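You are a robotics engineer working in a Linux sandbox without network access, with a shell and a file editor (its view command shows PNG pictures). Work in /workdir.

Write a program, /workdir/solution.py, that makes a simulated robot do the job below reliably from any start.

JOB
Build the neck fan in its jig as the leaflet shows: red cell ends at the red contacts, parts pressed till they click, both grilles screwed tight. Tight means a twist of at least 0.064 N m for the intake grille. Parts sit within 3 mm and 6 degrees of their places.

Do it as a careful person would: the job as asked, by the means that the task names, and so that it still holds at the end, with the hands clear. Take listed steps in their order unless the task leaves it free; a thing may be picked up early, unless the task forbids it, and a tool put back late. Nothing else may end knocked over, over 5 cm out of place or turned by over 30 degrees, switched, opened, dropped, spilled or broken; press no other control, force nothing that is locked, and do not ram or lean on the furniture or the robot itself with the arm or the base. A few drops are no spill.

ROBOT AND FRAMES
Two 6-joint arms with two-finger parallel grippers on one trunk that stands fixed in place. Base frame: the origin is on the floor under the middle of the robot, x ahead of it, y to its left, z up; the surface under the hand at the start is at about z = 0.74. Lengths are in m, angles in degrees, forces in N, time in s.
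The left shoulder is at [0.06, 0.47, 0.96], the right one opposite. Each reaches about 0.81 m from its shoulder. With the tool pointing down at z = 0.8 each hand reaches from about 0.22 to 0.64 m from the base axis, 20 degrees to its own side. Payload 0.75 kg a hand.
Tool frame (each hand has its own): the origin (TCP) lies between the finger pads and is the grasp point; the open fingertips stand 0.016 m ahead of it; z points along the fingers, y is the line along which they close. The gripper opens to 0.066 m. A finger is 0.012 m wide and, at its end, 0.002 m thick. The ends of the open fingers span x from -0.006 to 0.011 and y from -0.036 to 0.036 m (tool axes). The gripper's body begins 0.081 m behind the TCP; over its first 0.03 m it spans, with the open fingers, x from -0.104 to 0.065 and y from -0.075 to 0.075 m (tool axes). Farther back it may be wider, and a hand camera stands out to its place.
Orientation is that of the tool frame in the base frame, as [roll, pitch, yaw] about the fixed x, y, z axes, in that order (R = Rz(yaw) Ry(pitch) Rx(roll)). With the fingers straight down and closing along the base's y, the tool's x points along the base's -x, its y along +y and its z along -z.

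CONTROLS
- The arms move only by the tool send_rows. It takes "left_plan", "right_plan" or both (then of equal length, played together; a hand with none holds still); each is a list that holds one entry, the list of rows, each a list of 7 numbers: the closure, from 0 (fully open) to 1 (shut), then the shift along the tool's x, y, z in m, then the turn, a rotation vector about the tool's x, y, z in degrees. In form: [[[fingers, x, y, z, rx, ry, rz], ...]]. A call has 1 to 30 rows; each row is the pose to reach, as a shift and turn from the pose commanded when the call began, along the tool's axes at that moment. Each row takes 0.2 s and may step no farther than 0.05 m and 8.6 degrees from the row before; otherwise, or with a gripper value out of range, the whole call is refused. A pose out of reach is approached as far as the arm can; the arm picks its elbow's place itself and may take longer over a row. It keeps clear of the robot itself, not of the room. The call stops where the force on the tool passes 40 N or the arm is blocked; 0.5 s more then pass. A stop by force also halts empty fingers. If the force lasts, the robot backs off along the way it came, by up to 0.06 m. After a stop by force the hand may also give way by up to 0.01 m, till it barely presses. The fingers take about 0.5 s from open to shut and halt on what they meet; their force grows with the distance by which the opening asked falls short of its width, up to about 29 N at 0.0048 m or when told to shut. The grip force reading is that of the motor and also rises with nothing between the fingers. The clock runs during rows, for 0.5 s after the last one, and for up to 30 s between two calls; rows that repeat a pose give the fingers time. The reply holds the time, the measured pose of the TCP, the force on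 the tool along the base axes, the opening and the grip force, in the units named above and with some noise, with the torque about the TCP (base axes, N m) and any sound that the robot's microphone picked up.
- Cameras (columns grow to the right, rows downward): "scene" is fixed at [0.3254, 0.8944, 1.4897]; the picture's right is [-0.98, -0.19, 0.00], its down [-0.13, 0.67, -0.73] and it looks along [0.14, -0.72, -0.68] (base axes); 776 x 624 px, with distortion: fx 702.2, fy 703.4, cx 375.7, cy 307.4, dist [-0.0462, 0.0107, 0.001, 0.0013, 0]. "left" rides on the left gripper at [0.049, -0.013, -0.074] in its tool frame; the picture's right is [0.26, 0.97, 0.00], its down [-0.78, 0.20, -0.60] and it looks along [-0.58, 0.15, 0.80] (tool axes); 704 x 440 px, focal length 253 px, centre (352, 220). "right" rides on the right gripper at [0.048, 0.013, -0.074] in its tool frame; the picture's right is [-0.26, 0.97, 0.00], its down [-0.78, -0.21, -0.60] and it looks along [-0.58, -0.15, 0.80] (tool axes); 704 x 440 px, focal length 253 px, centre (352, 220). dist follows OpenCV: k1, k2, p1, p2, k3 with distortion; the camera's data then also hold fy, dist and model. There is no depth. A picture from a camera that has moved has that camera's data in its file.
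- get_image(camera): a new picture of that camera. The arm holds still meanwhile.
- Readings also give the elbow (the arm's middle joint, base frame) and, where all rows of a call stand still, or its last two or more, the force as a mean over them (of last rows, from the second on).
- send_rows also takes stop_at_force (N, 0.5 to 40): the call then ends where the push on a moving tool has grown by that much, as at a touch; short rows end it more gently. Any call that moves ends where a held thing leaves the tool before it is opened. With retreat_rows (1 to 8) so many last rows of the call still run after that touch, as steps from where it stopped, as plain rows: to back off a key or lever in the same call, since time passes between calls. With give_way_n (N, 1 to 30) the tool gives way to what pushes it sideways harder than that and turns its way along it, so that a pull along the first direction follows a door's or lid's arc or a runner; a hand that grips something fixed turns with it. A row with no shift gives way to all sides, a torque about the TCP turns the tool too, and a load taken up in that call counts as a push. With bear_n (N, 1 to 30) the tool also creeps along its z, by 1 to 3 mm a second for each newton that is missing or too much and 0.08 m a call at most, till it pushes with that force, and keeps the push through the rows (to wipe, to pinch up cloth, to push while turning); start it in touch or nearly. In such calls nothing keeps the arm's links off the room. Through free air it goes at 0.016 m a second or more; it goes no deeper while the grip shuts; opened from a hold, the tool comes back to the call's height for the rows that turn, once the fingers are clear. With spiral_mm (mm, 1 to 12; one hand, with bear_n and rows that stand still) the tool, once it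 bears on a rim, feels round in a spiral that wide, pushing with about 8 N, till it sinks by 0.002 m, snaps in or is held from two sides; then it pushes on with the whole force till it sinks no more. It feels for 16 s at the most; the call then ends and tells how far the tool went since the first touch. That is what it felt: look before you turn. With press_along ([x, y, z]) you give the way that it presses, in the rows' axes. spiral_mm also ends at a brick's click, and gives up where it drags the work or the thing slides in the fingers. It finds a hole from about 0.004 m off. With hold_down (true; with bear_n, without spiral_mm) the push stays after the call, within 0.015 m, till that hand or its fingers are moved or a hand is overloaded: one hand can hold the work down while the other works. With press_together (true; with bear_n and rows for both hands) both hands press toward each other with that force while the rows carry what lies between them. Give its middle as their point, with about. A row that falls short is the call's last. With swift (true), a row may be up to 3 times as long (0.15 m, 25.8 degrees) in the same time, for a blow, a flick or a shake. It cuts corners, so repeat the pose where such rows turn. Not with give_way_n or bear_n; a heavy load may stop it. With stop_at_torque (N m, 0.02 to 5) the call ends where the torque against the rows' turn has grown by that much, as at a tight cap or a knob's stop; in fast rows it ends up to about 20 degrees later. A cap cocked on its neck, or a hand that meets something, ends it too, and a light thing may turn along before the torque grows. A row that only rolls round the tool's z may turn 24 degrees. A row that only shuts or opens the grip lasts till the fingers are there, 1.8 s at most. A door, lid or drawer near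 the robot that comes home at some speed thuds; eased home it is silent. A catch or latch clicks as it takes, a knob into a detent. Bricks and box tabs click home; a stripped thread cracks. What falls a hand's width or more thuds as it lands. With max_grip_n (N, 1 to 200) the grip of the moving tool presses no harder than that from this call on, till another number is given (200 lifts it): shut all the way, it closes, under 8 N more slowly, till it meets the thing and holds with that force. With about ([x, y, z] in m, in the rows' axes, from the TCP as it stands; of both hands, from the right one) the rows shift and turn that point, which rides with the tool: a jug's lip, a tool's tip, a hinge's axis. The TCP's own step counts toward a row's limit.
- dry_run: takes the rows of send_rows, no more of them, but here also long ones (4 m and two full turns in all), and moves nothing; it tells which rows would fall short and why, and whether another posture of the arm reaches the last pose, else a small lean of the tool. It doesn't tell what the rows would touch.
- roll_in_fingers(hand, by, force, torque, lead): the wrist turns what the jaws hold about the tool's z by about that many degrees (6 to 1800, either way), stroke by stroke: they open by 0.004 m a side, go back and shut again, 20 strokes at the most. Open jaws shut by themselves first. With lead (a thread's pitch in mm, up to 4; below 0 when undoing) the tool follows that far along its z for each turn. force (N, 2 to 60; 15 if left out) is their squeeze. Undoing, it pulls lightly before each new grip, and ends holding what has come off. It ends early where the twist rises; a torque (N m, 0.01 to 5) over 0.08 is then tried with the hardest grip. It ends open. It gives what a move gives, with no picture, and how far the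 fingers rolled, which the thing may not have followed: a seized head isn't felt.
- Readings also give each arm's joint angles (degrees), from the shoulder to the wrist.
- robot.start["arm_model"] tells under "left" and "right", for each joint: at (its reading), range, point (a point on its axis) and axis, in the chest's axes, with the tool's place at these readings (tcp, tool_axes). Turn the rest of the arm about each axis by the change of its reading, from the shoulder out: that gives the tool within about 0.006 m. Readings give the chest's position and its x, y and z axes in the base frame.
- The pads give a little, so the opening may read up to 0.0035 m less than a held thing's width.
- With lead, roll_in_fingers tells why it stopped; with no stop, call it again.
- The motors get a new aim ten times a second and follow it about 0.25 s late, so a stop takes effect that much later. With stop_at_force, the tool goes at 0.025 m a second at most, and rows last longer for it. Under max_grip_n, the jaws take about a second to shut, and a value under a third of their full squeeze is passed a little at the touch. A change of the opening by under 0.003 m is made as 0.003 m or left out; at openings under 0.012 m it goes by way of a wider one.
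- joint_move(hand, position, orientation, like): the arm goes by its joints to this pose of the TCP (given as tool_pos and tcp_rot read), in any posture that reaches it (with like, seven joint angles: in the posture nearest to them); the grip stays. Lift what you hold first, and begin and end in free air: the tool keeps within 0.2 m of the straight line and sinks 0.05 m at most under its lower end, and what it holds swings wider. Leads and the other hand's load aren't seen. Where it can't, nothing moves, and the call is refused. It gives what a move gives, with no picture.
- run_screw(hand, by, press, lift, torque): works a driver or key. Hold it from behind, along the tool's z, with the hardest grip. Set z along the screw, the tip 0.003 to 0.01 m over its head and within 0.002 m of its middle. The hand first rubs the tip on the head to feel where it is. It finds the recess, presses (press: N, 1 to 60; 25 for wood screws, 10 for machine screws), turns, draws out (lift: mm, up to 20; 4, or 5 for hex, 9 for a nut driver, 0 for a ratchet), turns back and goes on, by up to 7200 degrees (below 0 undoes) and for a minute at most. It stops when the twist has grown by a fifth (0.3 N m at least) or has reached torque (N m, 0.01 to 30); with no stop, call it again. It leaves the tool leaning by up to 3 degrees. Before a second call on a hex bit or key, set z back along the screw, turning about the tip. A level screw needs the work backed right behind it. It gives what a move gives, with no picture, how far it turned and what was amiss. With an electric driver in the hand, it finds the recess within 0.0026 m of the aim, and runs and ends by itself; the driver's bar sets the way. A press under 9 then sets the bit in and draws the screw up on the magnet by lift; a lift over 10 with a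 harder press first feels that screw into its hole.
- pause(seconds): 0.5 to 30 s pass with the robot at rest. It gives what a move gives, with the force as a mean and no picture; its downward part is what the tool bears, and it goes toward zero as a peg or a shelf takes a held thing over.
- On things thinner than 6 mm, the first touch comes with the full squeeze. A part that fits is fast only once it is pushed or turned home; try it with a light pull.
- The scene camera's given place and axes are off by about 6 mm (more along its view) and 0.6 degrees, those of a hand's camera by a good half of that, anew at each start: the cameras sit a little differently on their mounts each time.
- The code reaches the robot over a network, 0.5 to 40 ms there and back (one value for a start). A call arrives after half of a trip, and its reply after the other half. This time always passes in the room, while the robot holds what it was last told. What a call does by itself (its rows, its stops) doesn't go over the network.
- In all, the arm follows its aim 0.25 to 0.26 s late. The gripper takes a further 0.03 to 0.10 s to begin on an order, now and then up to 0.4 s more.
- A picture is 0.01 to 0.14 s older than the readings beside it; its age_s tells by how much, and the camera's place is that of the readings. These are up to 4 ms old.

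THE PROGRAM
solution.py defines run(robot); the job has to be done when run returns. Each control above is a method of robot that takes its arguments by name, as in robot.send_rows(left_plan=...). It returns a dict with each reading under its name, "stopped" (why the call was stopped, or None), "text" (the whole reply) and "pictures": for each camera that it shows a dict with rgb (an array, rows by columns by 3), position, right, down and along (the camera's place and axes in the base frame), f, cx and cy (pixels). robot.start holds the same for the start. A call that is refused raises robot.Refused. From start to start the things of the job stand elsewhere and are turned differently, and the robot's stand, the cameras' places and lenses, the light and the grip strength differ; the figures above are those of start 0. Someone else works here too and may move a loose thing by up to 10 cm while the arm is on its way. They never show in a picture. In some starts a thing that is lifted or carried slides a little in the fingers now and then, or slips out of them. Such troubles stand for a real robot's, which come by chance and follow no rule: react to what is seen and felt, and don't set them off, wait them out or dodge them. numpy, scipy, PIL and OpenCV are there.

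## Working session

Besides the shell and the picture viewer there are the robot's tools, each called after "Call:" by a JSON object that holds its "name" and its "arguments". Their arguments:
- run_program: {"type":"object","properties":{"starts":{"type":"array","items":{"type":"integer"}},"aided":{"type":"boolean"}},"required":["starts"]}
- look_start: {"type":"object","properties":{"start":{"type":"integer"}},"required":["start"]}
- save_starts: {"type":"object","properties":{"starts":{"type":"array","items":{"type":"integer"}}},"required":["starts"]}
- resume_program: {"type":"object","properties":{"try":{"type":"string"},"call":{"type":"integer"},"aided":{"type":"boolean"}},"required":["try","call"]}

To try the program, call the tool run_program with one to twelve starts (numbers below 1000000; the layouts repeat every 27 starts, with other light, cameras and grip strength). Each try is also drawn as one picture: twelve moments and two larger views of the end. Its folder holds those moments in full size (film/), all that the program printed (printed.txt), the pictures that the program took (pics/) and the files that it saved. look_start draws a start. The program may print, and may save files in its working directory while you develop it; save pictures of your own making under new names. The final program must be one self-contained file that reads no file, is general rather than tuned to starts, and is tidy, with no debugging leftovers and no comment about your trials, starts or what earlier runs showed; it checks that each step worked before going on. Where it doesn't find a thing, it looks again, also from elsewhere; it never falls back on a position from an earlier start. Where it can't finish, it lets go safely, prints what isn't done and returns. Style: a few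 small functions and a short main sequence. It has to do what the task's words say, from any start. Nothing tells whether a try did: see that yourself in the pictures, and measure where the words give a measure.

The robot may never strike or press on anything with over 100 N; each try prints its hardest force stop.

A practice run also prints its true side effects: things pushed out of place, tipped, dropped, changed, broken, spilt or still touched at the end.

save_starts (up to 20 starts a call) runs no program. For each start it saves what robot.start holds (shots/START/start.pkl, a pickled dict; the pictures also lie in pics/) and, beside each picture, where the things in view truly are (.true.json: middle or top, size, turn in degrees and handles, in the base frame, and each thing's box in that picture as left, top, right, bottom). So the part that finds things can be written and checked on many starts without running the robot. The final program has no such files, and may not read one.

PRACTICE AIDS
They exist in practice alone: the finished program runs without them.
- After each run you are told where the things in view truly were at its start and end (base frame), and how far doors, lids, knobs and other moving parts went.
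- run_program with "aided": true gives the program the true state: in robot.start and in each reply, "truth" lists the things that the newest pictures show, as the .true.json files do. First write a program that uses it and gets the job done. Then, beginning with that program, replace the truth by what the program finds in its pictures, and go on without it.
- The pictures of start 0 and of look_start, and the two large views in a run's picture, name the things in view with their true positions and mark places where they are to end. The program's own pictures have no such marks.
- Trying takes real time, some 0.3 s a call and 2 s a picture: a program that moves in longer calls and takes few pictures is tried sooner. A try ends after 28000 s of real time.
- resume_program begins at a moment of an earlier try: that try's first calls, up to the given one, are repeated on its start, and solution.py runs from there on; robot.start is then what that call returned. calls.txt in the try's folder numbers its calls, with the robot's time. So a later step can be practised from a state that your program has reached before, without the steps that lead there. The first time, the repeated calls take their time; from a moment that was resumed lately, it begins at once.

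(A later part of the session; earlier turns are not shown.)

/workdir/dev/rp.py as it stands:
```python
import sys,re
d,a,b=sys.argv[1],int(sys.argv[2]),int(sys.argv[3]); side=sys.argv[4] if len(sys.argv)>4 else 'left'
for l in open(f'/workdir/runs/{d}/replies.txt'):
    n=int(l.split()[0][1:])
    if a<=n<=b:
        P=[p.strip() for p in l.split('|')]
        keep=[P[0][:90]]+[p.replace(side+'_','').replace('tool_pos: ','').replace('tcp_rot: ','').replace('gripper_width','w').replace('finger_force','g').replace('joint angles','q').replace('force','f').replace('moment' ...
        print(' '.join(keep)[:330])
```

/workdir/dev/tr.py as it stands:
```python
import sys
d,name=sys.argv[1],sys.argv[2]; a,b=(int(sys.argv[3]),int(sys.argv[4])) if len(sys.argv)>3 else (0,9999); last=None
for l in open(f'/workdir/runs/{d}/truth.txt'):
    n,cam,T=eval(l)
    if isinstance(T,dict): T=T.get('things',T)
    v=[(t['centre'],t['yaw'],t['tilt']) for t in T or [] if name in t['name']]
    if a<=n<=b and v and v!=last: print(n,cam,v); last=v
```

View /workdir/v/a.png

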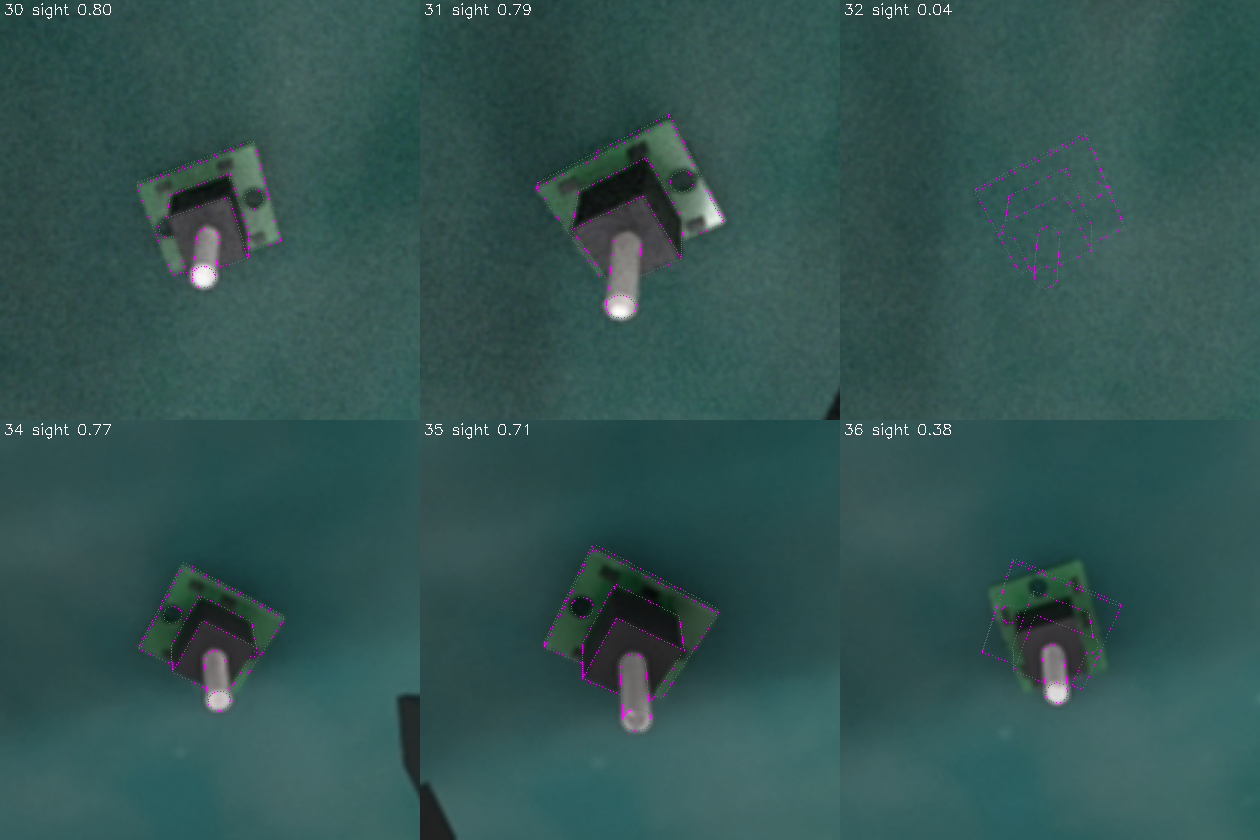

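```bash
cd /workdir; grep -n "CK 05 351" -A32 runs/040_start32/printed.txt | cut -c1-330 | tail -22; python dev/rp.py 040_start32 396 407 left | cut -c1-250;  python dev/rp.py 040_start32 420 449 left | cut -c1-180; python dev/tr.py 040_start32 purple 380 600
```

```text
163-    snap 27
164-   lower 19 1.1/12.9/1 1.5/10.2/1 1.5/7.1/0 1.0/4.8/0 2.4/2.9/1 2.6/-2.9/-0 drag 0.7
165-  load 0.51 [-0.18 -0.35  0.13 -0.18  1.36 -0.49] wide 0.51 [-0.14 -0.35  0.06 -0.82  1.45 -0.55] 16.7
166-  shell 0.67 [-0.1  -0.87  0.09 -0.2   0.03  0.01] [0.08 0.07 0.13]
167-    snap 28
168-   lower 13.5 2.6/3.4/-0 0.3/3.2/-0 0.6/3.1/-0 1.0/-0.6/0 0.4/-1.8/-0 drag 0.7
169-   lower -5 1.2/12.2/6 drag 0.7
170-  touch [-0.29 -1.16  7.16] [ 1.7 -1.6  6.8]
171-  spiral [ 0.87 -0.42  4.82] [-8.6  8.   9.7]
172-    [ 404 STOPPED stopped in row 2 (left hand): the force on the tool passed its limit at 40 N (the readings are from after the stop); the commanded pose is now the measured one ]
173-  press 0.1/0.0/2/13 0.1/-0.1/12/14 0.2/-0.1/3/18 0.2/-0.1/5/19 0.2/-0.3/4/21 0.6/-2.2/8/22 0.7/-3.4/0/21 0.9/-5.5/5/22 1.1/-8.3/2/21 0.9/-8.9/4/24 0.9/-9.0/4/25 0.6/-11.8/3/1 0.6/-11.7/4/2 0.8/-11.8/1/1 False
174-  spiral [ 1.83  0.06 -6.88] [ 5.5 -3.8  8.5]
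175-  press 0.1/0.0/8/9 0.2/0.0/3/9 0.3/0.0/2/13 0.2/0.0/1/14 0.2/0.0/6/18 0.2/0.0/10/20 0.2/0.0/4/20 0.3/0.0/1/21 0.3/0.0/1/25 0.3/-0.1/8/27 False
176-  shell 0.72 [ 0.08  0.65 -0.16 -0.1  -0.06 -0.04] [0.1  0.1  0.32]
177-   lower 8 2.0/7.6/0 1.4/4.2/0 2.2/-0.7/0 1.4/-0.3/-1 0.7/-1.4/-1 drag 1.5
178-   lower -6 0.7/12.6/-1 1.0/11.1/0 0.5/10.9/2 2.1/10.7/4 3.1/10.3/6 drag 1.6
179-    [ 447 heard: snap ]
180-    [ 447 STOPPED stopped in row 2 (left hand): the force on the tool passed its limit at 40 N (the readings are from after the stop); the commanded pose is now the measured one ]
181-  press 2.5/-0.3/2/9 2.6/-0.3/1/9 2.6/-0.4/2/11 3.6/-0.9/1/14 4.5/-1.2/4/14 5.0/-1.5/6/18 5.2/-1.9/2/18 5.2/-2.1/5/20 5.2/-2.3/9/25 5.3/-6.3/1/-1 True
182-CK 06 450
183-== switch board left to [-125.  350.] from [-75.26 358.9    9.72] lean 43.8 34.0 width 23 t 647.3
184-  sight 0.69 0.77 [-0.84 -2.13 -1.68  0.1   0.06 -0.19]
#396 send_rows [] t: 561.9 [0.4917, 0.105, 0.7791] [-178.9, 1.5, -178.1] f: [-4.3, 3.1, 19.6] m: [0.13, 0.29, 0.03] w: 0.0167 g: 32.4 q: [40.3, 54.5, 0.0, 56.4, -0.2, 67.2, 42.2]
#397 send_rows [] t: 562.8 [0.4917, 0.105, 0.7789] [-178.9, 1.6, -178.1] f: [-3.4, 2.9, 21.5] m: [0.12, 0.26, 0.01] w: 0.0167 g: 32.9 q: [40.3, 54.5, 0.0, 56.5, -0.3, 67.2, 42.2]
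#398 send_rows [] t: 563.8 [0.4921, 0.1049, 0.777] [-178.9, 1.7, -178.2] f: [-6.3, 4.6, 22.9] m: [0.08, 0.16, 0.03] w: 0.0171 g: 33.3 q: [40.3, 54.7, 0.0, 56.5, -0.3, 66.9, 42.2]
#399 send_rows [] t: 564.7 [0.4922, 0.1051, 0.7758] [-178.9, 1.7, -178.2] f: [-0.1, 0.3, 21.3] m: [0.05, 0.18, -0.01] w: 0.0167 g: 33.0 q: [40.3, 54.8, 0.0, 56.6, -0.4, 66.7, 42.2]
#400 send_rows [] t: 565.6 [0.4924, 0.1048, 0.7737] [-179.1, 1.6, -178.3] f: [-4.0, 2.8, 22.4] m: [-0.06, 0.03, 0.02] w: 0.0171 g: 32.6 q: [40.3, 55.2, 0.0, 56.1, -0.4, 67.0, 42.1]
#401 send_rows [] t: 566.5 [0.4925, 0.1047, 0.7709] [-179.0, 1.7, -178.4] f: [1.1, -2.0, 22.1] m: [0.02, 0.14, -0.01] w: 0.0171 g: 33.1 q: [40.3, 55.4, 0.0, 56.2, -0.4, 66.5, 42.0]
#402 send_rows [] t: 567.5 [0.4924, 0.105, 0.7703] [-179.0, 1.7, -178.3] f: [2.5, -3.4, 24.6] m: [0.05, 0.25, 0.02] w: 0.0167 g: 32.7 q: [40.3, 55.5, 0.0, 56.3, -0.4, 66.4, 42.0]
#403 send_rows [] t: 568.4 [0.4924, 0.105, 0.7702] [-179.0, 1.7, -178.4] f: [3.0, -2.5, 25.7] m: [-0.01, 0.25, 0.0] w: 0.0167 g: 32.8 q: [40.3, 55.5, 0.0, 56.3, -0.4, 66.3, 42.0]
#404 send_rows [] t: 569.4 [0.4915, 0.1055, 0.7674] [-179.3, 1.3, -178.4] f: [-2.5, 2.1, 2.0] m: [0.01, -0.01, -0.04] w: 0.0148 g: 32.9 q: [40.3, 55.8, 0.0, 56.2, -0.4, 66.6, 42.0] stopped in row 2 (left hand): the f on the tool passed its limit at 4
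#405 send_rows [] t: 570.3 [0.4916, 0.1055, 0.7675] [-179.3, 1.4, -178.5] f: [-3.5, 2.8, 3.0] m: [-0.08, -0.06, -0.04] w: 0.0148 g: 32.7 q: [40.3, 55.8, 0.0, 56.2, -0.4, 66.6, 42.0]
#406 send_rows [] t: 571.2 [0.4916, 0.1057, 0.7674] [-179.3, 1.5, -178.5] f: [-1.4, 0.4, 1.9] m: [0.0, -0.1, -0.02] w: 0.0148 g: 33.3 q: [40.3, 55.7, 0.0, 56.4, -0.5, 66.4, 42.0]
#407 send_rows [('bear_n', 9), ('press_along', [0.03341220312646707, 0.02681936658525987,  [0.4923, 0.1055, 0.7675] [-178.9, 2.1, -177.5] f: [5.5, -3.8, 8.5] m: [0.12, 0.09, -0.18] w: 0.0144 g: 33.0 q: [40.4, 55.3, 0.0, 57.2, -0.6, 65.3, 43.0] the le
#420 send_rows [] t: 603.2 [0.4908, 0.1058, 0.7675] [-179.1, 2.1, -178.1] f: [2.6, -0.7, 5.0] m: [-0.06, -0.04, 0.02] w: 0.022 g: 0.0 q: [40.4, 55.0, 0.0, 57.7, -0.7, 65.1, 42.6]
#421 send_rows [] t: 605.1 [0.4845, 0.1098, 0.7673] [179.6, 0.5, -178.1] f: [4.3, -3.6, -1.8] m: [-0.01, -0.05, -0.05] w: 0.0228 g: 0.2 q: [40.5, 55.0, 0.0, 57.8, -0.6, 67.2, 42.6]
#422 send_rows [] t: 610.9 [0.4841, 0.1069, 0.8223] [-179.9, 0.5, -178.1] f: [-0.3, -0.3, -2.4] m: [0.02, -0.03, 0.04] w: 0.0224 g: 0.0 q: [40.7, 50.3, 0.0, 55.9, -0.3, 73.4, 42.6]
#423 joint_move [('hand', 'left'), ('position', [0.4872325992407965, 0.1041782428422222, 0 [0.4828, 0.1082, 0.8265] [179.4, -1.9, 144.9] f: [-5.4, 4.4, 0.1] m: [-0.05, 0.05, 0.08] 
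#424 joint_move [('hand', 'left'), ('position', [0.4894777083173052, 0.10222121903854468,  [0.4858, 0.1064, 0.8414] [-179.2, -2.4, 107.3] f: [-6.7, 6.1, 0.3] m: [-0.04, -0.03, 0.07
#425 get_image [('camera', 'left')] taken
#426 send_rows [] t: 614.8 [0.4859, 0.1062, 0.8415] [-179.2, -2.4, 107.2] f: [-7.6, 4.6, 0.1] m: [-0.08, -0.02, 0.08] w: 0.0 g: 25.8 q: [40.7, 52.4, 0.0, 48.2, -0.6, 81.9, -32.1]
#427 send_rows [] t: 617.5 [0.4916, 0.1012, 0.8264] [179.8, -0.7, 106.6] f: [-1.5, 1.6, 0.2] m: [0.02, 0.02, 0.09] w: 0.0 g: 25.3 q: [40.7, 53.5, 0.0, 49.0, -0.6, 78.1, -32.7]
#428 send_rows [] t: 619.7 [0.4905, 0.1016, 0.8125] [179.7, -0.2, 106.2] f: [0.6, -0.6, 1.9] m: [0.04, 0.04, 0.05] w: 0.0 g: 25.5 q: [40.7, 53.6, 0.0, 51.4, -0.4, 75.1, -33.1]
#429 send_rows [] t: 621.0 [0.4883, 0.1044, 0.8028] [-179.9, -1.3, 106.6] f: [-2.9, 2.1, 1.3] m: [-0.05, -0.01, -0.04] w: 0.0 g: 25.6 q: [40.7, 54.6, 0.0, 51.5, -0.7, 75.2, -32.6]
#430 send_rows [] t: 621.9 [0.4883, 0.1034, 0.7994] [-179.7, -1.1, 106.7] f: [-2.4, 1.1, 1.6] m: [0.08, 0.01, -0.01] w: 0.0 g: 26.3 q: [40.7, 54.9, 0.0, 51.5, -0.4, 74.7, -32.5]
#431 send_rows [] t: 622.9 [0.4875, 0.1036, 0.7945] [-179.6, -1.3, 106.6] f: [-3.9, 4.2, 1.5] m: [0.09, 0.03, 0.0] w: 0.0 g: 25.9 q: [40.7, 55.4, 0.0, 51.5, -0.4, 74.5, -32.6]
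#432 send_rows [] t: 624.0 [0.4907, 0.1024, 0.7949] [179.7, -0.8, 106.4] f: [2.6, -2.2, 0.3] m: [0.05, 0.0, -0.04] w: 0.0 g: 25.9 q: [40.7, 55.5, 0.0, 51.3, -0.7, 73.8, -32.8]
#433 send_rows [] t: 624.9 [0.489, 0.1034, 0.7938] [-179.9, -1.1, 106.4] f: [-4.6, 3.2, 0.5] m: [-0.02, -0.07, 0.0] w: 0.0 g: 25.8 q: [40.7, 55.5, 0.0, 51.5, -0.5, 74.1, -32.8]
#434 send_rows [] t: 625.8 [0.4887, 0.1034, 0.7923] [-179.8, -1.2, 106.4] f: [-6.5, 5.1, 1.8] m: [0.02, -0.01, -0.01] w: 0.0 g: 25.8 q: [40.7, 55.6, 0.0, 51.5, -0.5, 74.0, -32.8]
#435 send_rows [] t: 626.8 [0.4891, 0.1031, 0.7921] [-179.8, -1.1, 106.4] f: [-8.3, 6.5, 3.8] m: [0.09, 0.0, -0.01] w: 0.0 g: 26.0 q: [40.7, 55.7, 0.0, 51.4, -0.5, 73.9, -32.8]
#436 send_rows [] t: 627.7 [0.4902, 0.101, 0.7919] [179.9, -0.5, 106.6] f: [-3.8, 2.5, 5.3] m: [0.14, 0.06, -0.05] w: 0.0 g: 26.1 q: [40.8, 55.7, 0.0, 51.3, -0.4, 73.4, -32.5]
#437 send_rows [] t: 628.6 [0.4905, 0.1001, 0.7915] [179.8, -0.6, 106.6] f: [-7.4, 5.0, 7.8] m: [-0.05, 0.0, 0.01] w: 0.0 g: 25.5 q: [40.9, 55.9, 0.0, 51.0, -0.5, 73.5, -32.5]
#438 send_rows [] t: 629.6 [0.4902, 0.0977, 0.7912] [179.6, -0.2, 106.4] f: [-1.7, 0.4, 10.8] m: [0.14, 0.05, -0.04] w: 0.0 g: 26.0 q: [41.1, 55.9, 0.0, 51.1, -0.5, 73.0, -32.5]
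#439 send_rows [] t: 630.6 [0.4902, 0.0976, 0.7912] [179.6, -0.2, 106.4] f: [-1.2, -0.2, 10.8] m: [0.07, 0.08, 0.01] w: 0.0 g: 26.3 q: [41.1, 56.0, 0.0, 51.0, -0.5, 73.0, -32.5]
#440 send_rows [] t: 631.5 [0.4902, 0.0976, 0.7911] [179.6, -0.2, 106.4] f: [-2.0, -0.3, 12.9] m: [0.11, 0.13, -0.03] w: 0.0 g: 25.8 q: [41.1, 56.0, 0.0, 51.0, -0.5, 73.0, -32.4]
#441 send_rows [] t: 632.4 [0.4901, 0.0966, 0.7906] [179.6, -0.1, 106.4] f: [-0.6, -0.5, 15.1] m: [0.16, 0.02, 0.0] w: 0.0 g: 25.8 q: [41.1, 56.1, 0.0, 50.9, -0.5, 72.9, -32.4]
#442 send_rows [] t: 633.3 [0.49, 0.0958, 0.7903] [179.5, 0.1, 106.4] f: [1.6, -3.8, 15.6] m: [0.12, 0.02, -0.02] w: 0.0 g: 26.0 q: [41.2, 56.1, 0.0, 50.9, -0.4, 72.7, -32.4]
#443 send_rows [] t: 634.4 [0.49, 0.0953, 0.79] [179.5, 0.1, 106.4] f: [3.0, -4.8, 19.3] m: [0.16, 0.07, -0.05] w: 0.0 g: 25.6 q: [41.2, 56.1, 0.0, 51.0, -0.4, 72.6, -32.4]
#444 send_rows [] t: 635.3 [0.4899, 0.0951, 0.7896] [179.4, 0.1, 106.3] f: [-2.2, -0.1, 19.9] m: [0.02, -0.13, 0.01] w: 0.0 g: 26.0 q: [41.2, 56.2, 0.0, 50.8, -0.5, 72.7, -32.4]
#445 send_rows [] t: 636.4 [0.49, 0.0951, 0.7894] [179.4, 0.1, 106.3] f: [2.5, -4.3, 21.8] m: [0.06, -0.05, -0.03] w: 0.0 g: 25.4 q: [41.2, 56.2, 0.0, 50.9, -0.5, 72.5, -32.4]
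#446 send_rows [] t: 637.4 [0.49, 0.0951, 0.7892] [179.4, 0.1, 106.3] f: [5.7, -6.7, 26.7] m: [0.22, 0.07, 0.01] w: 0.0 g: 25.4 q: [41.3, 56.2, 0.0, 50.9, -0.5, 72.5, -32.4]
#447 send_rows [] t: 638.8 [0.4885, 0.0952, 0.7852] [179.4, -0.1, 106.1] f: [-1.3, 0.2, 0.3] m: [-0.07, 0.0, 0.01] w: 0.0 g: 0.0 q: [41.4, 56.4, 0.0, 51.4, -0.7, 72.0, -32.4] heard
#448 send_rows [] t: 640.1 [0.4868, 0.0967, 0.7854] [179.7, -0.7, 106.1] f: [-1.2, 1.4, -0.6] m: [-0.06, -0.04, -0.03] w: 0.0 g: 0.1 q: [41.4, 56.4, 0.0, 51.3, -0.7, 72.7, -32.4]
#449 send_rows [] t: 642.0 [0.4873, 0.0963, 0.7929] [179.7, -0.6, 106.1] f: [2.9, -2.3, -2.5] m: [-0.09, -0.04, 0.02] w: 0.0 g: 0.1 q: [41.4, 55.8, 0.0, 50.9, -0.7, 73.6, -32.4]
386 left [([0.488, 0.235, 0.761], -90.0, 9), ([0.486, 0.105, 0.776], -90.0, 11)]
425 left [([0.488, 0.237, 0.761], -90.0, 10), ([0.488, 0.108, 0.767], -86.0, 24)]
454 left [([0.488, 0.236, 0.761], -90.0, 10), ([0.487, 0.105, 0.76], -90.0, 9)]
541 left [([0.488, 0.236, 0.761], -90.0, 10), ([0.488, 0.104, 0.76], -90.0, 11)]
598 left [([0.487, 0.236, 0.761], -90.0, 10), ([0.488, 0.104, 0.76], -90.0, 11)]
```

```bash
cd /workdir; wc -l src/*.py; cat src/a_geo.py src/b_models.py
```

```text
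  140 src/a_geo.py
  142 src/b_models.py
  200 src/c_vision.py
  180 src/d_arm.py
  148 src/e_bench.py
  128 src/f_survey.py
  331 src/g_work.py
 1269 total
"""Builds the neck fan in its jig. Lengths are in mm and angles in degrees; z = 0 is the table top.

Parts are found by fitting small 3D models to the edges in the hand cameras' pictures. The jig
serves as the calibration target for both arms, and the fingertips for the cameras' mounts.
"""
import collections
import itertools

import cv2
import numpy as np
from numpy.linalg import inv, norm
from scipy.optimize import least_squares
from scipy.spatial.transform import Rotation


# ---------------------------------------------------------------- poses

def shift(x=0, y=0, z=0):
    T = np.eye(4)
    T[:3, 3] = x, y, z
    return T


def turn(axis, angle):
    """The turn about axis 0, 1 or 2; for an array of angles, an array of poses."""
    angle, i, j = np.radians(angle), (axis + 1) % 3, (axis + 2) % 3
    T = np.tile(np.eye(4), np.shape(angle) + (1, 1))
    T[..., i, i] = T[..., j, j] = np.cos(angle)
    T[..., j, i], T[..., i, j] = np.sin(angle), -np.sin(angle)
    return T


def to_twist(T):
    return np.concatenate([T[..., :3, 3], Rotation.from_matrix(T[..., :3, :3]).as_rotvec(degrees=True)], -1)


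def from_twist(v):
    T = shift(*v[:3])
    T[:3, :3] = Rotation.from_rotvec(v[3:], degrees=True).as_matrix()
    return T


def apply(T, points):
    return np.asarray(points) @ np.swapaxes(T[..., :3, :3], -1, -2) + (T[:3, 3] if T.ndim == 2 else T[..., None, :3, 3])


def unit(v):
    return v / (norm(v, axis=-1, keepdims=True) + 1e-12)


def level(T):
    """The pose on the table below T, with T's heading."""
    return shift(*T[:2, 3]) @ turn(2, np.degrees(np.arctan2(T[1, 0], T[0, 0])))


def lean(T):
    """The angle between a pose's z axis and the vertical."""
    return np.degrees(np.arccos(np.minimum(np.abs(T[..., 2, 2]), 1)))


def apart(A, B):
    return norm(A[:2, 3] - B[:2, 3])


# ---------------------------------------------------------------- shapes

class Shape:
    """Coloured triangles and their edges, each edge with the normals on its two sides."""

    def __init__(self, faces, colours, edges, sides, sharp):
        self.faces, self.colours, self.edges, self.sides, self.sharp = faces, colours, edges, sides, sharp

    def __add__(self, other):
        return Shape(*(np.concatenate(pair) for pair in zip(vars(self).values(), vars(other).values())))

    def __radd__(self, zero):
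        return self

    def at(self, T):
        return Shape(apply(T, self.faces), self.colours, apply(T, self.edges), self.sides @ T[:3, :3].T, self.sharp)

    def only_edges(self, keep):
        return Shape(self.faces, self.colours, self.edges[keep], self.sides[keep], self.sharp[keep])


def loft(rings, colour):
    """The skin over a row of closed rings, with one colour in all or one for each band."""
    A = np.asarray(rings, float)
    B, (m, n) = np.roll(A, -1, 1), A.shape[:2]
    colour = np.broadcast_to(np.reshape(colour, (-1, 1, 3)).astype(float), (m - 1, n, 3))
    normal = unit(np.cross(B[1:] - A[:-1], A[1:] - B[:-1]))
    padded = np.concatenate([-normal[:1], normal, -normal[-1:]])
    faces = np.concatenate([np.stack([A[:-1], B[:-1], B[1:]], 2), np.stack([A[:-1], B[1:], A[1:]], 2)]).reshape(-1, 3, 3)
    edges = np.concatenate([np.stack([A, B], 2), np.stack([A[:-1], A[1:]], 2)]).reshape(-1, 2, 3)
    sides = np.concatenate([np.stack([padded[:-1], padded[1:]], 2),
                            np.stack([np.roll(normal, 1, 1), normal], 2)]).reshape(-1, 2, 3)
    sharp = (sides[:, 0] * sides[:, 1]).sum(1) < 0.75
    sharp[n:(m - 1) * n] |= (colour[1:] != colour[:-1]).any(2).ravel()
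    solid = norm(np.cross(faces[:, 1] - faces[:, 0], faces[:, 2] - faces[:, 0]), axis=1) > 1e-6
    shape = Shape(faces[solid], np.concatenate([colour, colour]).reshape(-1, 3)[solid], edges, sides, sharp)
    return shape.only_edges(norm(edges[:, 1] - edges[:, 0], axis=1) > 1e-6)


def stack(levels, colour):
    """The skin over a row of (outline, height)."""
    return loft([np.c_[outline, np.full(len(outline), z)] for outline, z in levels], colour)


def arc(r, start=0, end=345, n=24, x=0, y=0):
    a = np.radians(np.linspace(start, end, n))
    return np.c_[x + r * np.cos(a), y + r * np.sin(a)]


def oblong(dx, dy, x=0, y=0):
    return np.array([[1, -1], [1, 1], [-1, 1], [-1, -1]]) * [dx / 2, dy / 2] + [x, y]


def lathe(profile, colour, x=0, y=0, n=24):
    return stack([(arc(r, 0, 360 - 360 / n, n, x, y), z) for r, z in profile], colour)


def prism(outline, low, high, colour):
    middle = 0 * outline + outline.mean(0)
    return stack([(middle, low), (outline, low), (outline, high), (middle, high)], colour)


def patch(outline, z, colour):
    """A flat mark that faces up."""
    return stack([(outline, z + 0.05), (0 * outline + outline.mean(0), z + 0.05)], colour)


def from_above(shape, low, high, cell):
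    """Heights and colours of a shape seen from above, between two corners; rows run along y."""
    image = np.zeros((*np.ceil((high - low) / cell).astype(int)[::-1], 4), np.float32) + np.float32([0, *TABLE])
    A, B, C = shape.faces.transpose(1, 0, 2)
    tops, upward = shape.faces[:, :, 2].max(1), unit(np.cross(B - A, C - A))[:, 2]
    corners = np.int32(((shape.faces[:, :, :2] - low) / cell - 0.5) * 16)
    for k in sorted(np.flatnonzero(upward > 0.05), key=tops.__getitem__):
        cv2.fillConvexPoly(image, corners[k], (tops[k], *shape.colours[k] * (0.55 + 0.45 * upward[k])), shift=4)
    return image[..., 0], image[..., 1:]


# ---------------------------------------------------------------- the things, each in its own frame

TABLE, FOAM, PLATE, DARK = (45, 100, 82), (75, 70, 66), (205, 190, 180), (30, 32, 32)
BLUE, RED, BRASS, STEEL = (175, 200, 225), (220, 50, 45), (170, 140, 40), (150, 165, 180)
SHINE, WHITE, COPPER, GREY = (215, 210, 205), (240, 235, 228), (170, 70, 25), (150, 148, 150)
ORANGE, PURPLE, NAVY, GREEN = (250, 160, 60), (150, 90, 200), (45, 80, 165), (15, 80, 25)


def pod(inset):
    return np.r_[arc(31 - inset, 85.2, 274.8, 19), arc(21 - inset, -85.2, 85.2, 13, x=120)]


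def curved_bar(ends, low, high, colour, x):
    """A bar round the point x; ends are the angles at which its inner, middle and outer lines end."""
    lines = np.stack([arc(r, -end, end, 21, x) for r, end in zip((54.1, 66, 78.3), ends)], 1)
    lines = np.r_[lines[:1, [1, 1, 1]], lines, lines[-1:, [1, 1, 1]]]
    return loft([np.r_[np.c_[line, [high] * 3], np.c_[line, [low] * 3][::-1]] for line in lines], colour)


def shell_shape():
    """The shell as it lies in the jig. Its frame, on the table midway between the shafts, is the world's."""
    one = stack([(pod(0), 15.6), (pod(0), 16.9), (pod(2.4), 16.9), (pod(1.2), 19.9), (pod(4.2), 19.9),
                 (pod(4.2), 11.3), (0 * pod(0) + [50, 0], 11.3)], BLUE)
    one += prism(oblong(2.2, 12, 102), 11.3, 24, RED) + prism(oblong(2.2, 12, 33.75), 11.3, 24, STEEL)
    one += lathe([(3.45, 11.3), (3.45, 21), (1.9, 21), (1.9, 36), (1.25, 41.4), (0, 41.4)],
                 [BRASS, BRASS, STEEL, SHINE, SHINE], n=12)
    for side in (1, -1):
        one += sum(prism(oblong(4, 2.6, x, side * 10.9), 11.3, 20.3, BLUE) for x in (43.9, 91.9))
        one += lathe([(3, 11.3), (3, 16.1), (1.3, 16.1), (1.3, 20.5), (0, 20.5)], BLUE, 118.8, side * 8.8, 12)
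    band = curved_bar((65.3, 65, 68.6), 15.6, 22.5, BLUE, 119.6)
    band += sum(lathe([(3, 22.5), (3, 28), (0, 28)], BLUE, 170.2, y, 12) for y in (42.5, -42.5))
    return one.at(shift(y=66)) + one.at(shift(y=-66)) + band


def jig_shape():
    plate, foam = oblong(263.8, 249.1, 83), oblong(245.8, 211.4, 83)
    return stack([(plate, 0), (plate, 8), (foam, 8), (foam, 16), (oblong(223, 189, 83), 11), (oblong(0, 0, 83), 11)],
                 [PLATE, PLATE, FOAM, FOAM, FOAM])


def leaflet_shape():
    """A sheet that leans back from the middle of its foot."""
    rings = [[(z / 2, 210, z), (z / 2 + 1, 210, z), (z / 2 + 1, -210, z), (z / 2, -210, z)][::-1] for z in range(0, 266, 24)]
    return loft(rings, WHITE)


def board_shape(colour):
    holes = sum(patch(arc(1.8, 0, 330, 12, y=y), 0, DARK) for y in (8.85, -8.85))
    return prism(oblong(19.1, 23), 0, 1.5, colour) + holes.at(shift(z=1.5)) + holes.at(turn(1, 180))


def cover_shape(opening):
    middle = 0 * pod(0) + [50, 0]
    body = stack([(middle, 0), (pod(0), 0), (pod(0), 15.5), (pod(0.65), 18.3), (middle, 18.3)], BLUE)
    return body + patch(arc(18.4, 0, 348.75, 32), 18.3, (50, 75, 75)) + patch(opening, 18.3, DARK)


def finger_shape(opening):
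    """Both fingers in the tool's frame; only the edges near their tips are exact."""
    tip = [(8.45, 0, 16.4), (8.45, 0.6, 16.4), (-2, 0.6, 16.4), (-2, 0, 16.4)]
    rings = np.array([[(36, 7, -62), (38, 42, -62), (-15, 42, -62), (-29, 7, -62)],
                      [(23, 4.9, -36), (18.5, 24.7, -36), (-12, 24.7, -36), (-20.2, 4.9, -36)],
                      tip, [np.mean(tip, 0)] * 4]) + [0, opening / 2 + 0.15, 0]
    pair = loft(rings, DARK) + loft(rings[:, ::-1] * [1, -1, 1], DARK)
    return pair.only_edges(pair.edges[:, :, 2].max(1) > 0)


def hand_points(opening):
    """Points in the tool's frame: close together on the fingertips, farther apart on the rest of the hand."""
    tips = [(x, side * (opening / 2 + y), 16.4 - back) for side in (1, -1) for back in range(0, 41, 4)
            for x in np.linspace(-2 - 0.35 * back, 8.5 + 0.28 * back, 3 + back // 8) for y in (0.1 * back, 0.6 + 0.47 * back)]
    blocks = [((-20, 23), (-25 - opening / 2, 25 + opening / 2), -36), ((-29, 38), (-42 - opening / 2, 42 + opening / 2), -62),
              ((-25, 25), (-78, 78), -81), ((40, 68), (-27, 27), -66), ((-106, 72), (-27, 27), -88), ((-60, 60), (-50, 50), -170)]
    body = [(x, y, z) for xs, ys, z in blocks for x in np.linspace(*xs, 4) for y in np.linspace(*ys, 5)]
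    return np.array(tips), np.array(body)


def hold(x, y, z, yaw, tilt):
    """The tool's pose in a part's frame, with the fingertips at x, y, z: their middle, or their lower end if tilted."""
    return shift(x, y, z + abs(tilt) / 60) @ turn(2, yaw) @ turn(1, -tilt) @ DOWN @ inv(TIP @ shift(np.clip(tilt / 8, -4, 4)))


class Kind:
    """A sort of part: its shape, the angle after which it is alike again (0 if round) and where it can be pinched.

    Each pinch is (x, y, z, yaw, width). Rests are its poses on the table, spins the turns that make no difference.
    """

    def __init__(self, shape, period, pinches, rests=(np.eye(4),), spins=None, skews=(), frame=np.eye(4)):
        self.shape, self.period, self.rests, self.skews = shape, period, rests, np.array(skews)
        self.spins = turn(2, np.arange(0, 360, period or 15)) if spins is None else spins
        self.holds = [(inv(frame) @ hold(*place, tilt), width) for *place, width in pinches for tilt in TILTS]
        self.radius = norm(shape.faces[..., :2], axis=-1).max()


DOWN, TIP, TILTS = turn(1, 180), shift(3.2, 0, 16.4), (*range(-40, 41, 8), 44, 48, 52)
SHELL, JIG, LEAFLET = shell_shape(), jig_shape(), leaflet_shape()
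MOTOR = lathe([(0, 0), (11.15, 0), (11.15, 9.5), (9.7, 9.5), (9.7, 9), (5.5, 9), (5.5, 9.5), (4, 9.5), (4, 0.1), (0, 0.1)],
              [DARK, (60, 70, 65), SHINE, COPPER, COPPER, COPPER, SHINE, DARK, DARK])
IMPELLER = lathe([(0, 0), (22, 0), (22.1, 18.6), (19.6, 18.6), (19.6, 11.5), (2, 11.5), (0, 11.5)], [WHITE] * 5 + [DARK], n=32)
CELL = lathe([(0, -32.3), (9.1, -32.3), (9.1, 21.5), (9.1, 32.3), (4, 32.3), (0, 32.3)], [STEEL, PURPLE, RED, RED, STEEL])
SWITCH = board_shape([GREEN, (70, 140, 75), (95, 155, 100)]) + prism(oblong(12, 12), 1.5, 11.5, (45, 42, 42)) + lathe([(2.05, 11.5), (2.05, 25.6), (0, 25.6)], WHITE, n=12)
SOCKET = board_shape(NAVY) + prism(oblong(9.2, 11.3), 1.5, 15.9, [SHINE, (60, 80, 115), SHINE]) + patch(oblong(2.6, 8), 15.9, (80, 80, 80))
GRILLE = lathe([(0, 0), (23.6, 0), (23.6, 9.6), (19.1, 9.6), (5.5, 9.6), (0, 9.6)], [GREY] * 3 + [(70, 75, 75), GREY], n=32)
COVER_PINCHES = [(x, 0, 6, yaw, 62.2 - x / 6) for x in (35, 55, 80) for yaw in (0, 180)]
TOPPLED = shift(z=6) @ turn(1, -108) @ shift(z=-13)
KINDS = {
    'motor': Kind(MOTOR, 0, [(0, 0, 4.5, 0, 22.3)]),
    'impeller': Kind(IMPELLER, 0, [(0, 0, 11, 0, 44.2)]),
    'cell': Kind(CELL.at(turn(1, 90)), 360, [(0, 0, -4, yaw, 18.2) for yaw in (0, 180)], [shift(z=14.5), shift(z=9.1)], turn(0, np.arange(-24, 25, 12))),
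    'switch board': Kind(SWITCH, 180, [(0, 0, 4.5, 0, 12), (0, 0, 4.5, 90, 12)] + [(0, 0, 13.5, yaw, 4.1) for yaw in (30, 45, 60, 120, 135, 150)],
                         [TOPPLED, np.eye(4)]),
    'charge board': Kind(SOCKET, 180, [(0, 0, 7, 0, 11.3), (0, 0, 7, 90, 9.2)]),
    'socket cover': Kind(cover_shape(oblong(5, 10.6, 119.4)), 360, COVER_PINCHES),
    'button cover': Kind(cover_shape(arc(3.9, x=119.4)), 360, COVER_PINCHES),
    'grille': Kind(GRILLE, 0, [(-1.5, 0, 4, 0, 47.2)]),
    'pad': Kind(curved_bar((69.3, 69, 72.5), 0, 13.5, GREY, -66), 360,
                [(*arc(66, a, a, 1, -66)[0], 4, a + yaw, 24.2) for a in range(-48, 49, 16) for yaw in (90, -90)], skews=(-24, -12, 12, 24)),
    'button': Kind(lathe([(0, 0), (7.1, 0), (7.1, 8.8), (6.3, 9.6), (0, 9.6)], ORANGE), 0, [(0, 0, 3, 0, 14.2)]),
}

# A toppled switch board is pinched by its plate. It is carried as it lies, or let go leaning, so that it settles upright.
LYING, RIGHTING = (Kind(SWITCH, 360, [(11.5, 0, 6.5, yaw, 23) for yaw in (0, 180)], [rest], frame=TOPPLED)
                   for rest in (TOPPLED, shift(z=5.5) @ turn(1, -30)))

# How each part goes in: the heights above its place at which it meets something, the height at which it
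# can come to rest before it is pressed or turned, and where fingertips can press it (x, z, opening).
Fitting = collections.namedtuple('Fitting', 'gates give top')
FITTINGS = {'motor': Fitting((30, 10), 4, (0, 9.5, 13)), 'impeller': Fitting((20,), 4, (0, 11.5, 12)),
            'cell': Fitting((12,), 6.5, (0, 9.1, 0)), 'switch board': Fitting((5,), 3.5, (0, 11.5, 7.5)),
            'charge board': Fitting((5,), 3.5, (0, 15.9, 4)), 'socket cover': Fitting((14,), 4, (55, 18.3, 0)),
            'button cover': Fitting((12,), 4, (55, 18.3, 0)), 'grille': Fitting((7,), 4.5, None),
            'pad': Fitting((6,), 3, None), 'button': Fitting((6,), 3.5, (0, 9.6, 0))}

# The leaflet's steps: each part with its place in the shell.
STEPS = [('motor', 0, 66, 11.3), ('motor', 0, -66, 11.3), ('impeller', 0, 66, 12.8), ('impeller', 0, -66, 12.8),
         ('cell', 67.9, 66, 20.7), ('cell', 67.9, -66, 20.7),
         ('switch board', 118.8, -66, 16.1), ('charge board', 118.8, 66, 16.1),
         ('socket cover', 0, 66, 17.3), ('button cover', 0, -66, 17.3), ('grille', 0, 66, 35.7), ('grille', 0, -66, 35.7),
         ('pad', 185.6, 0, 22.5), ('button', 118.8, -66, 37)]
```

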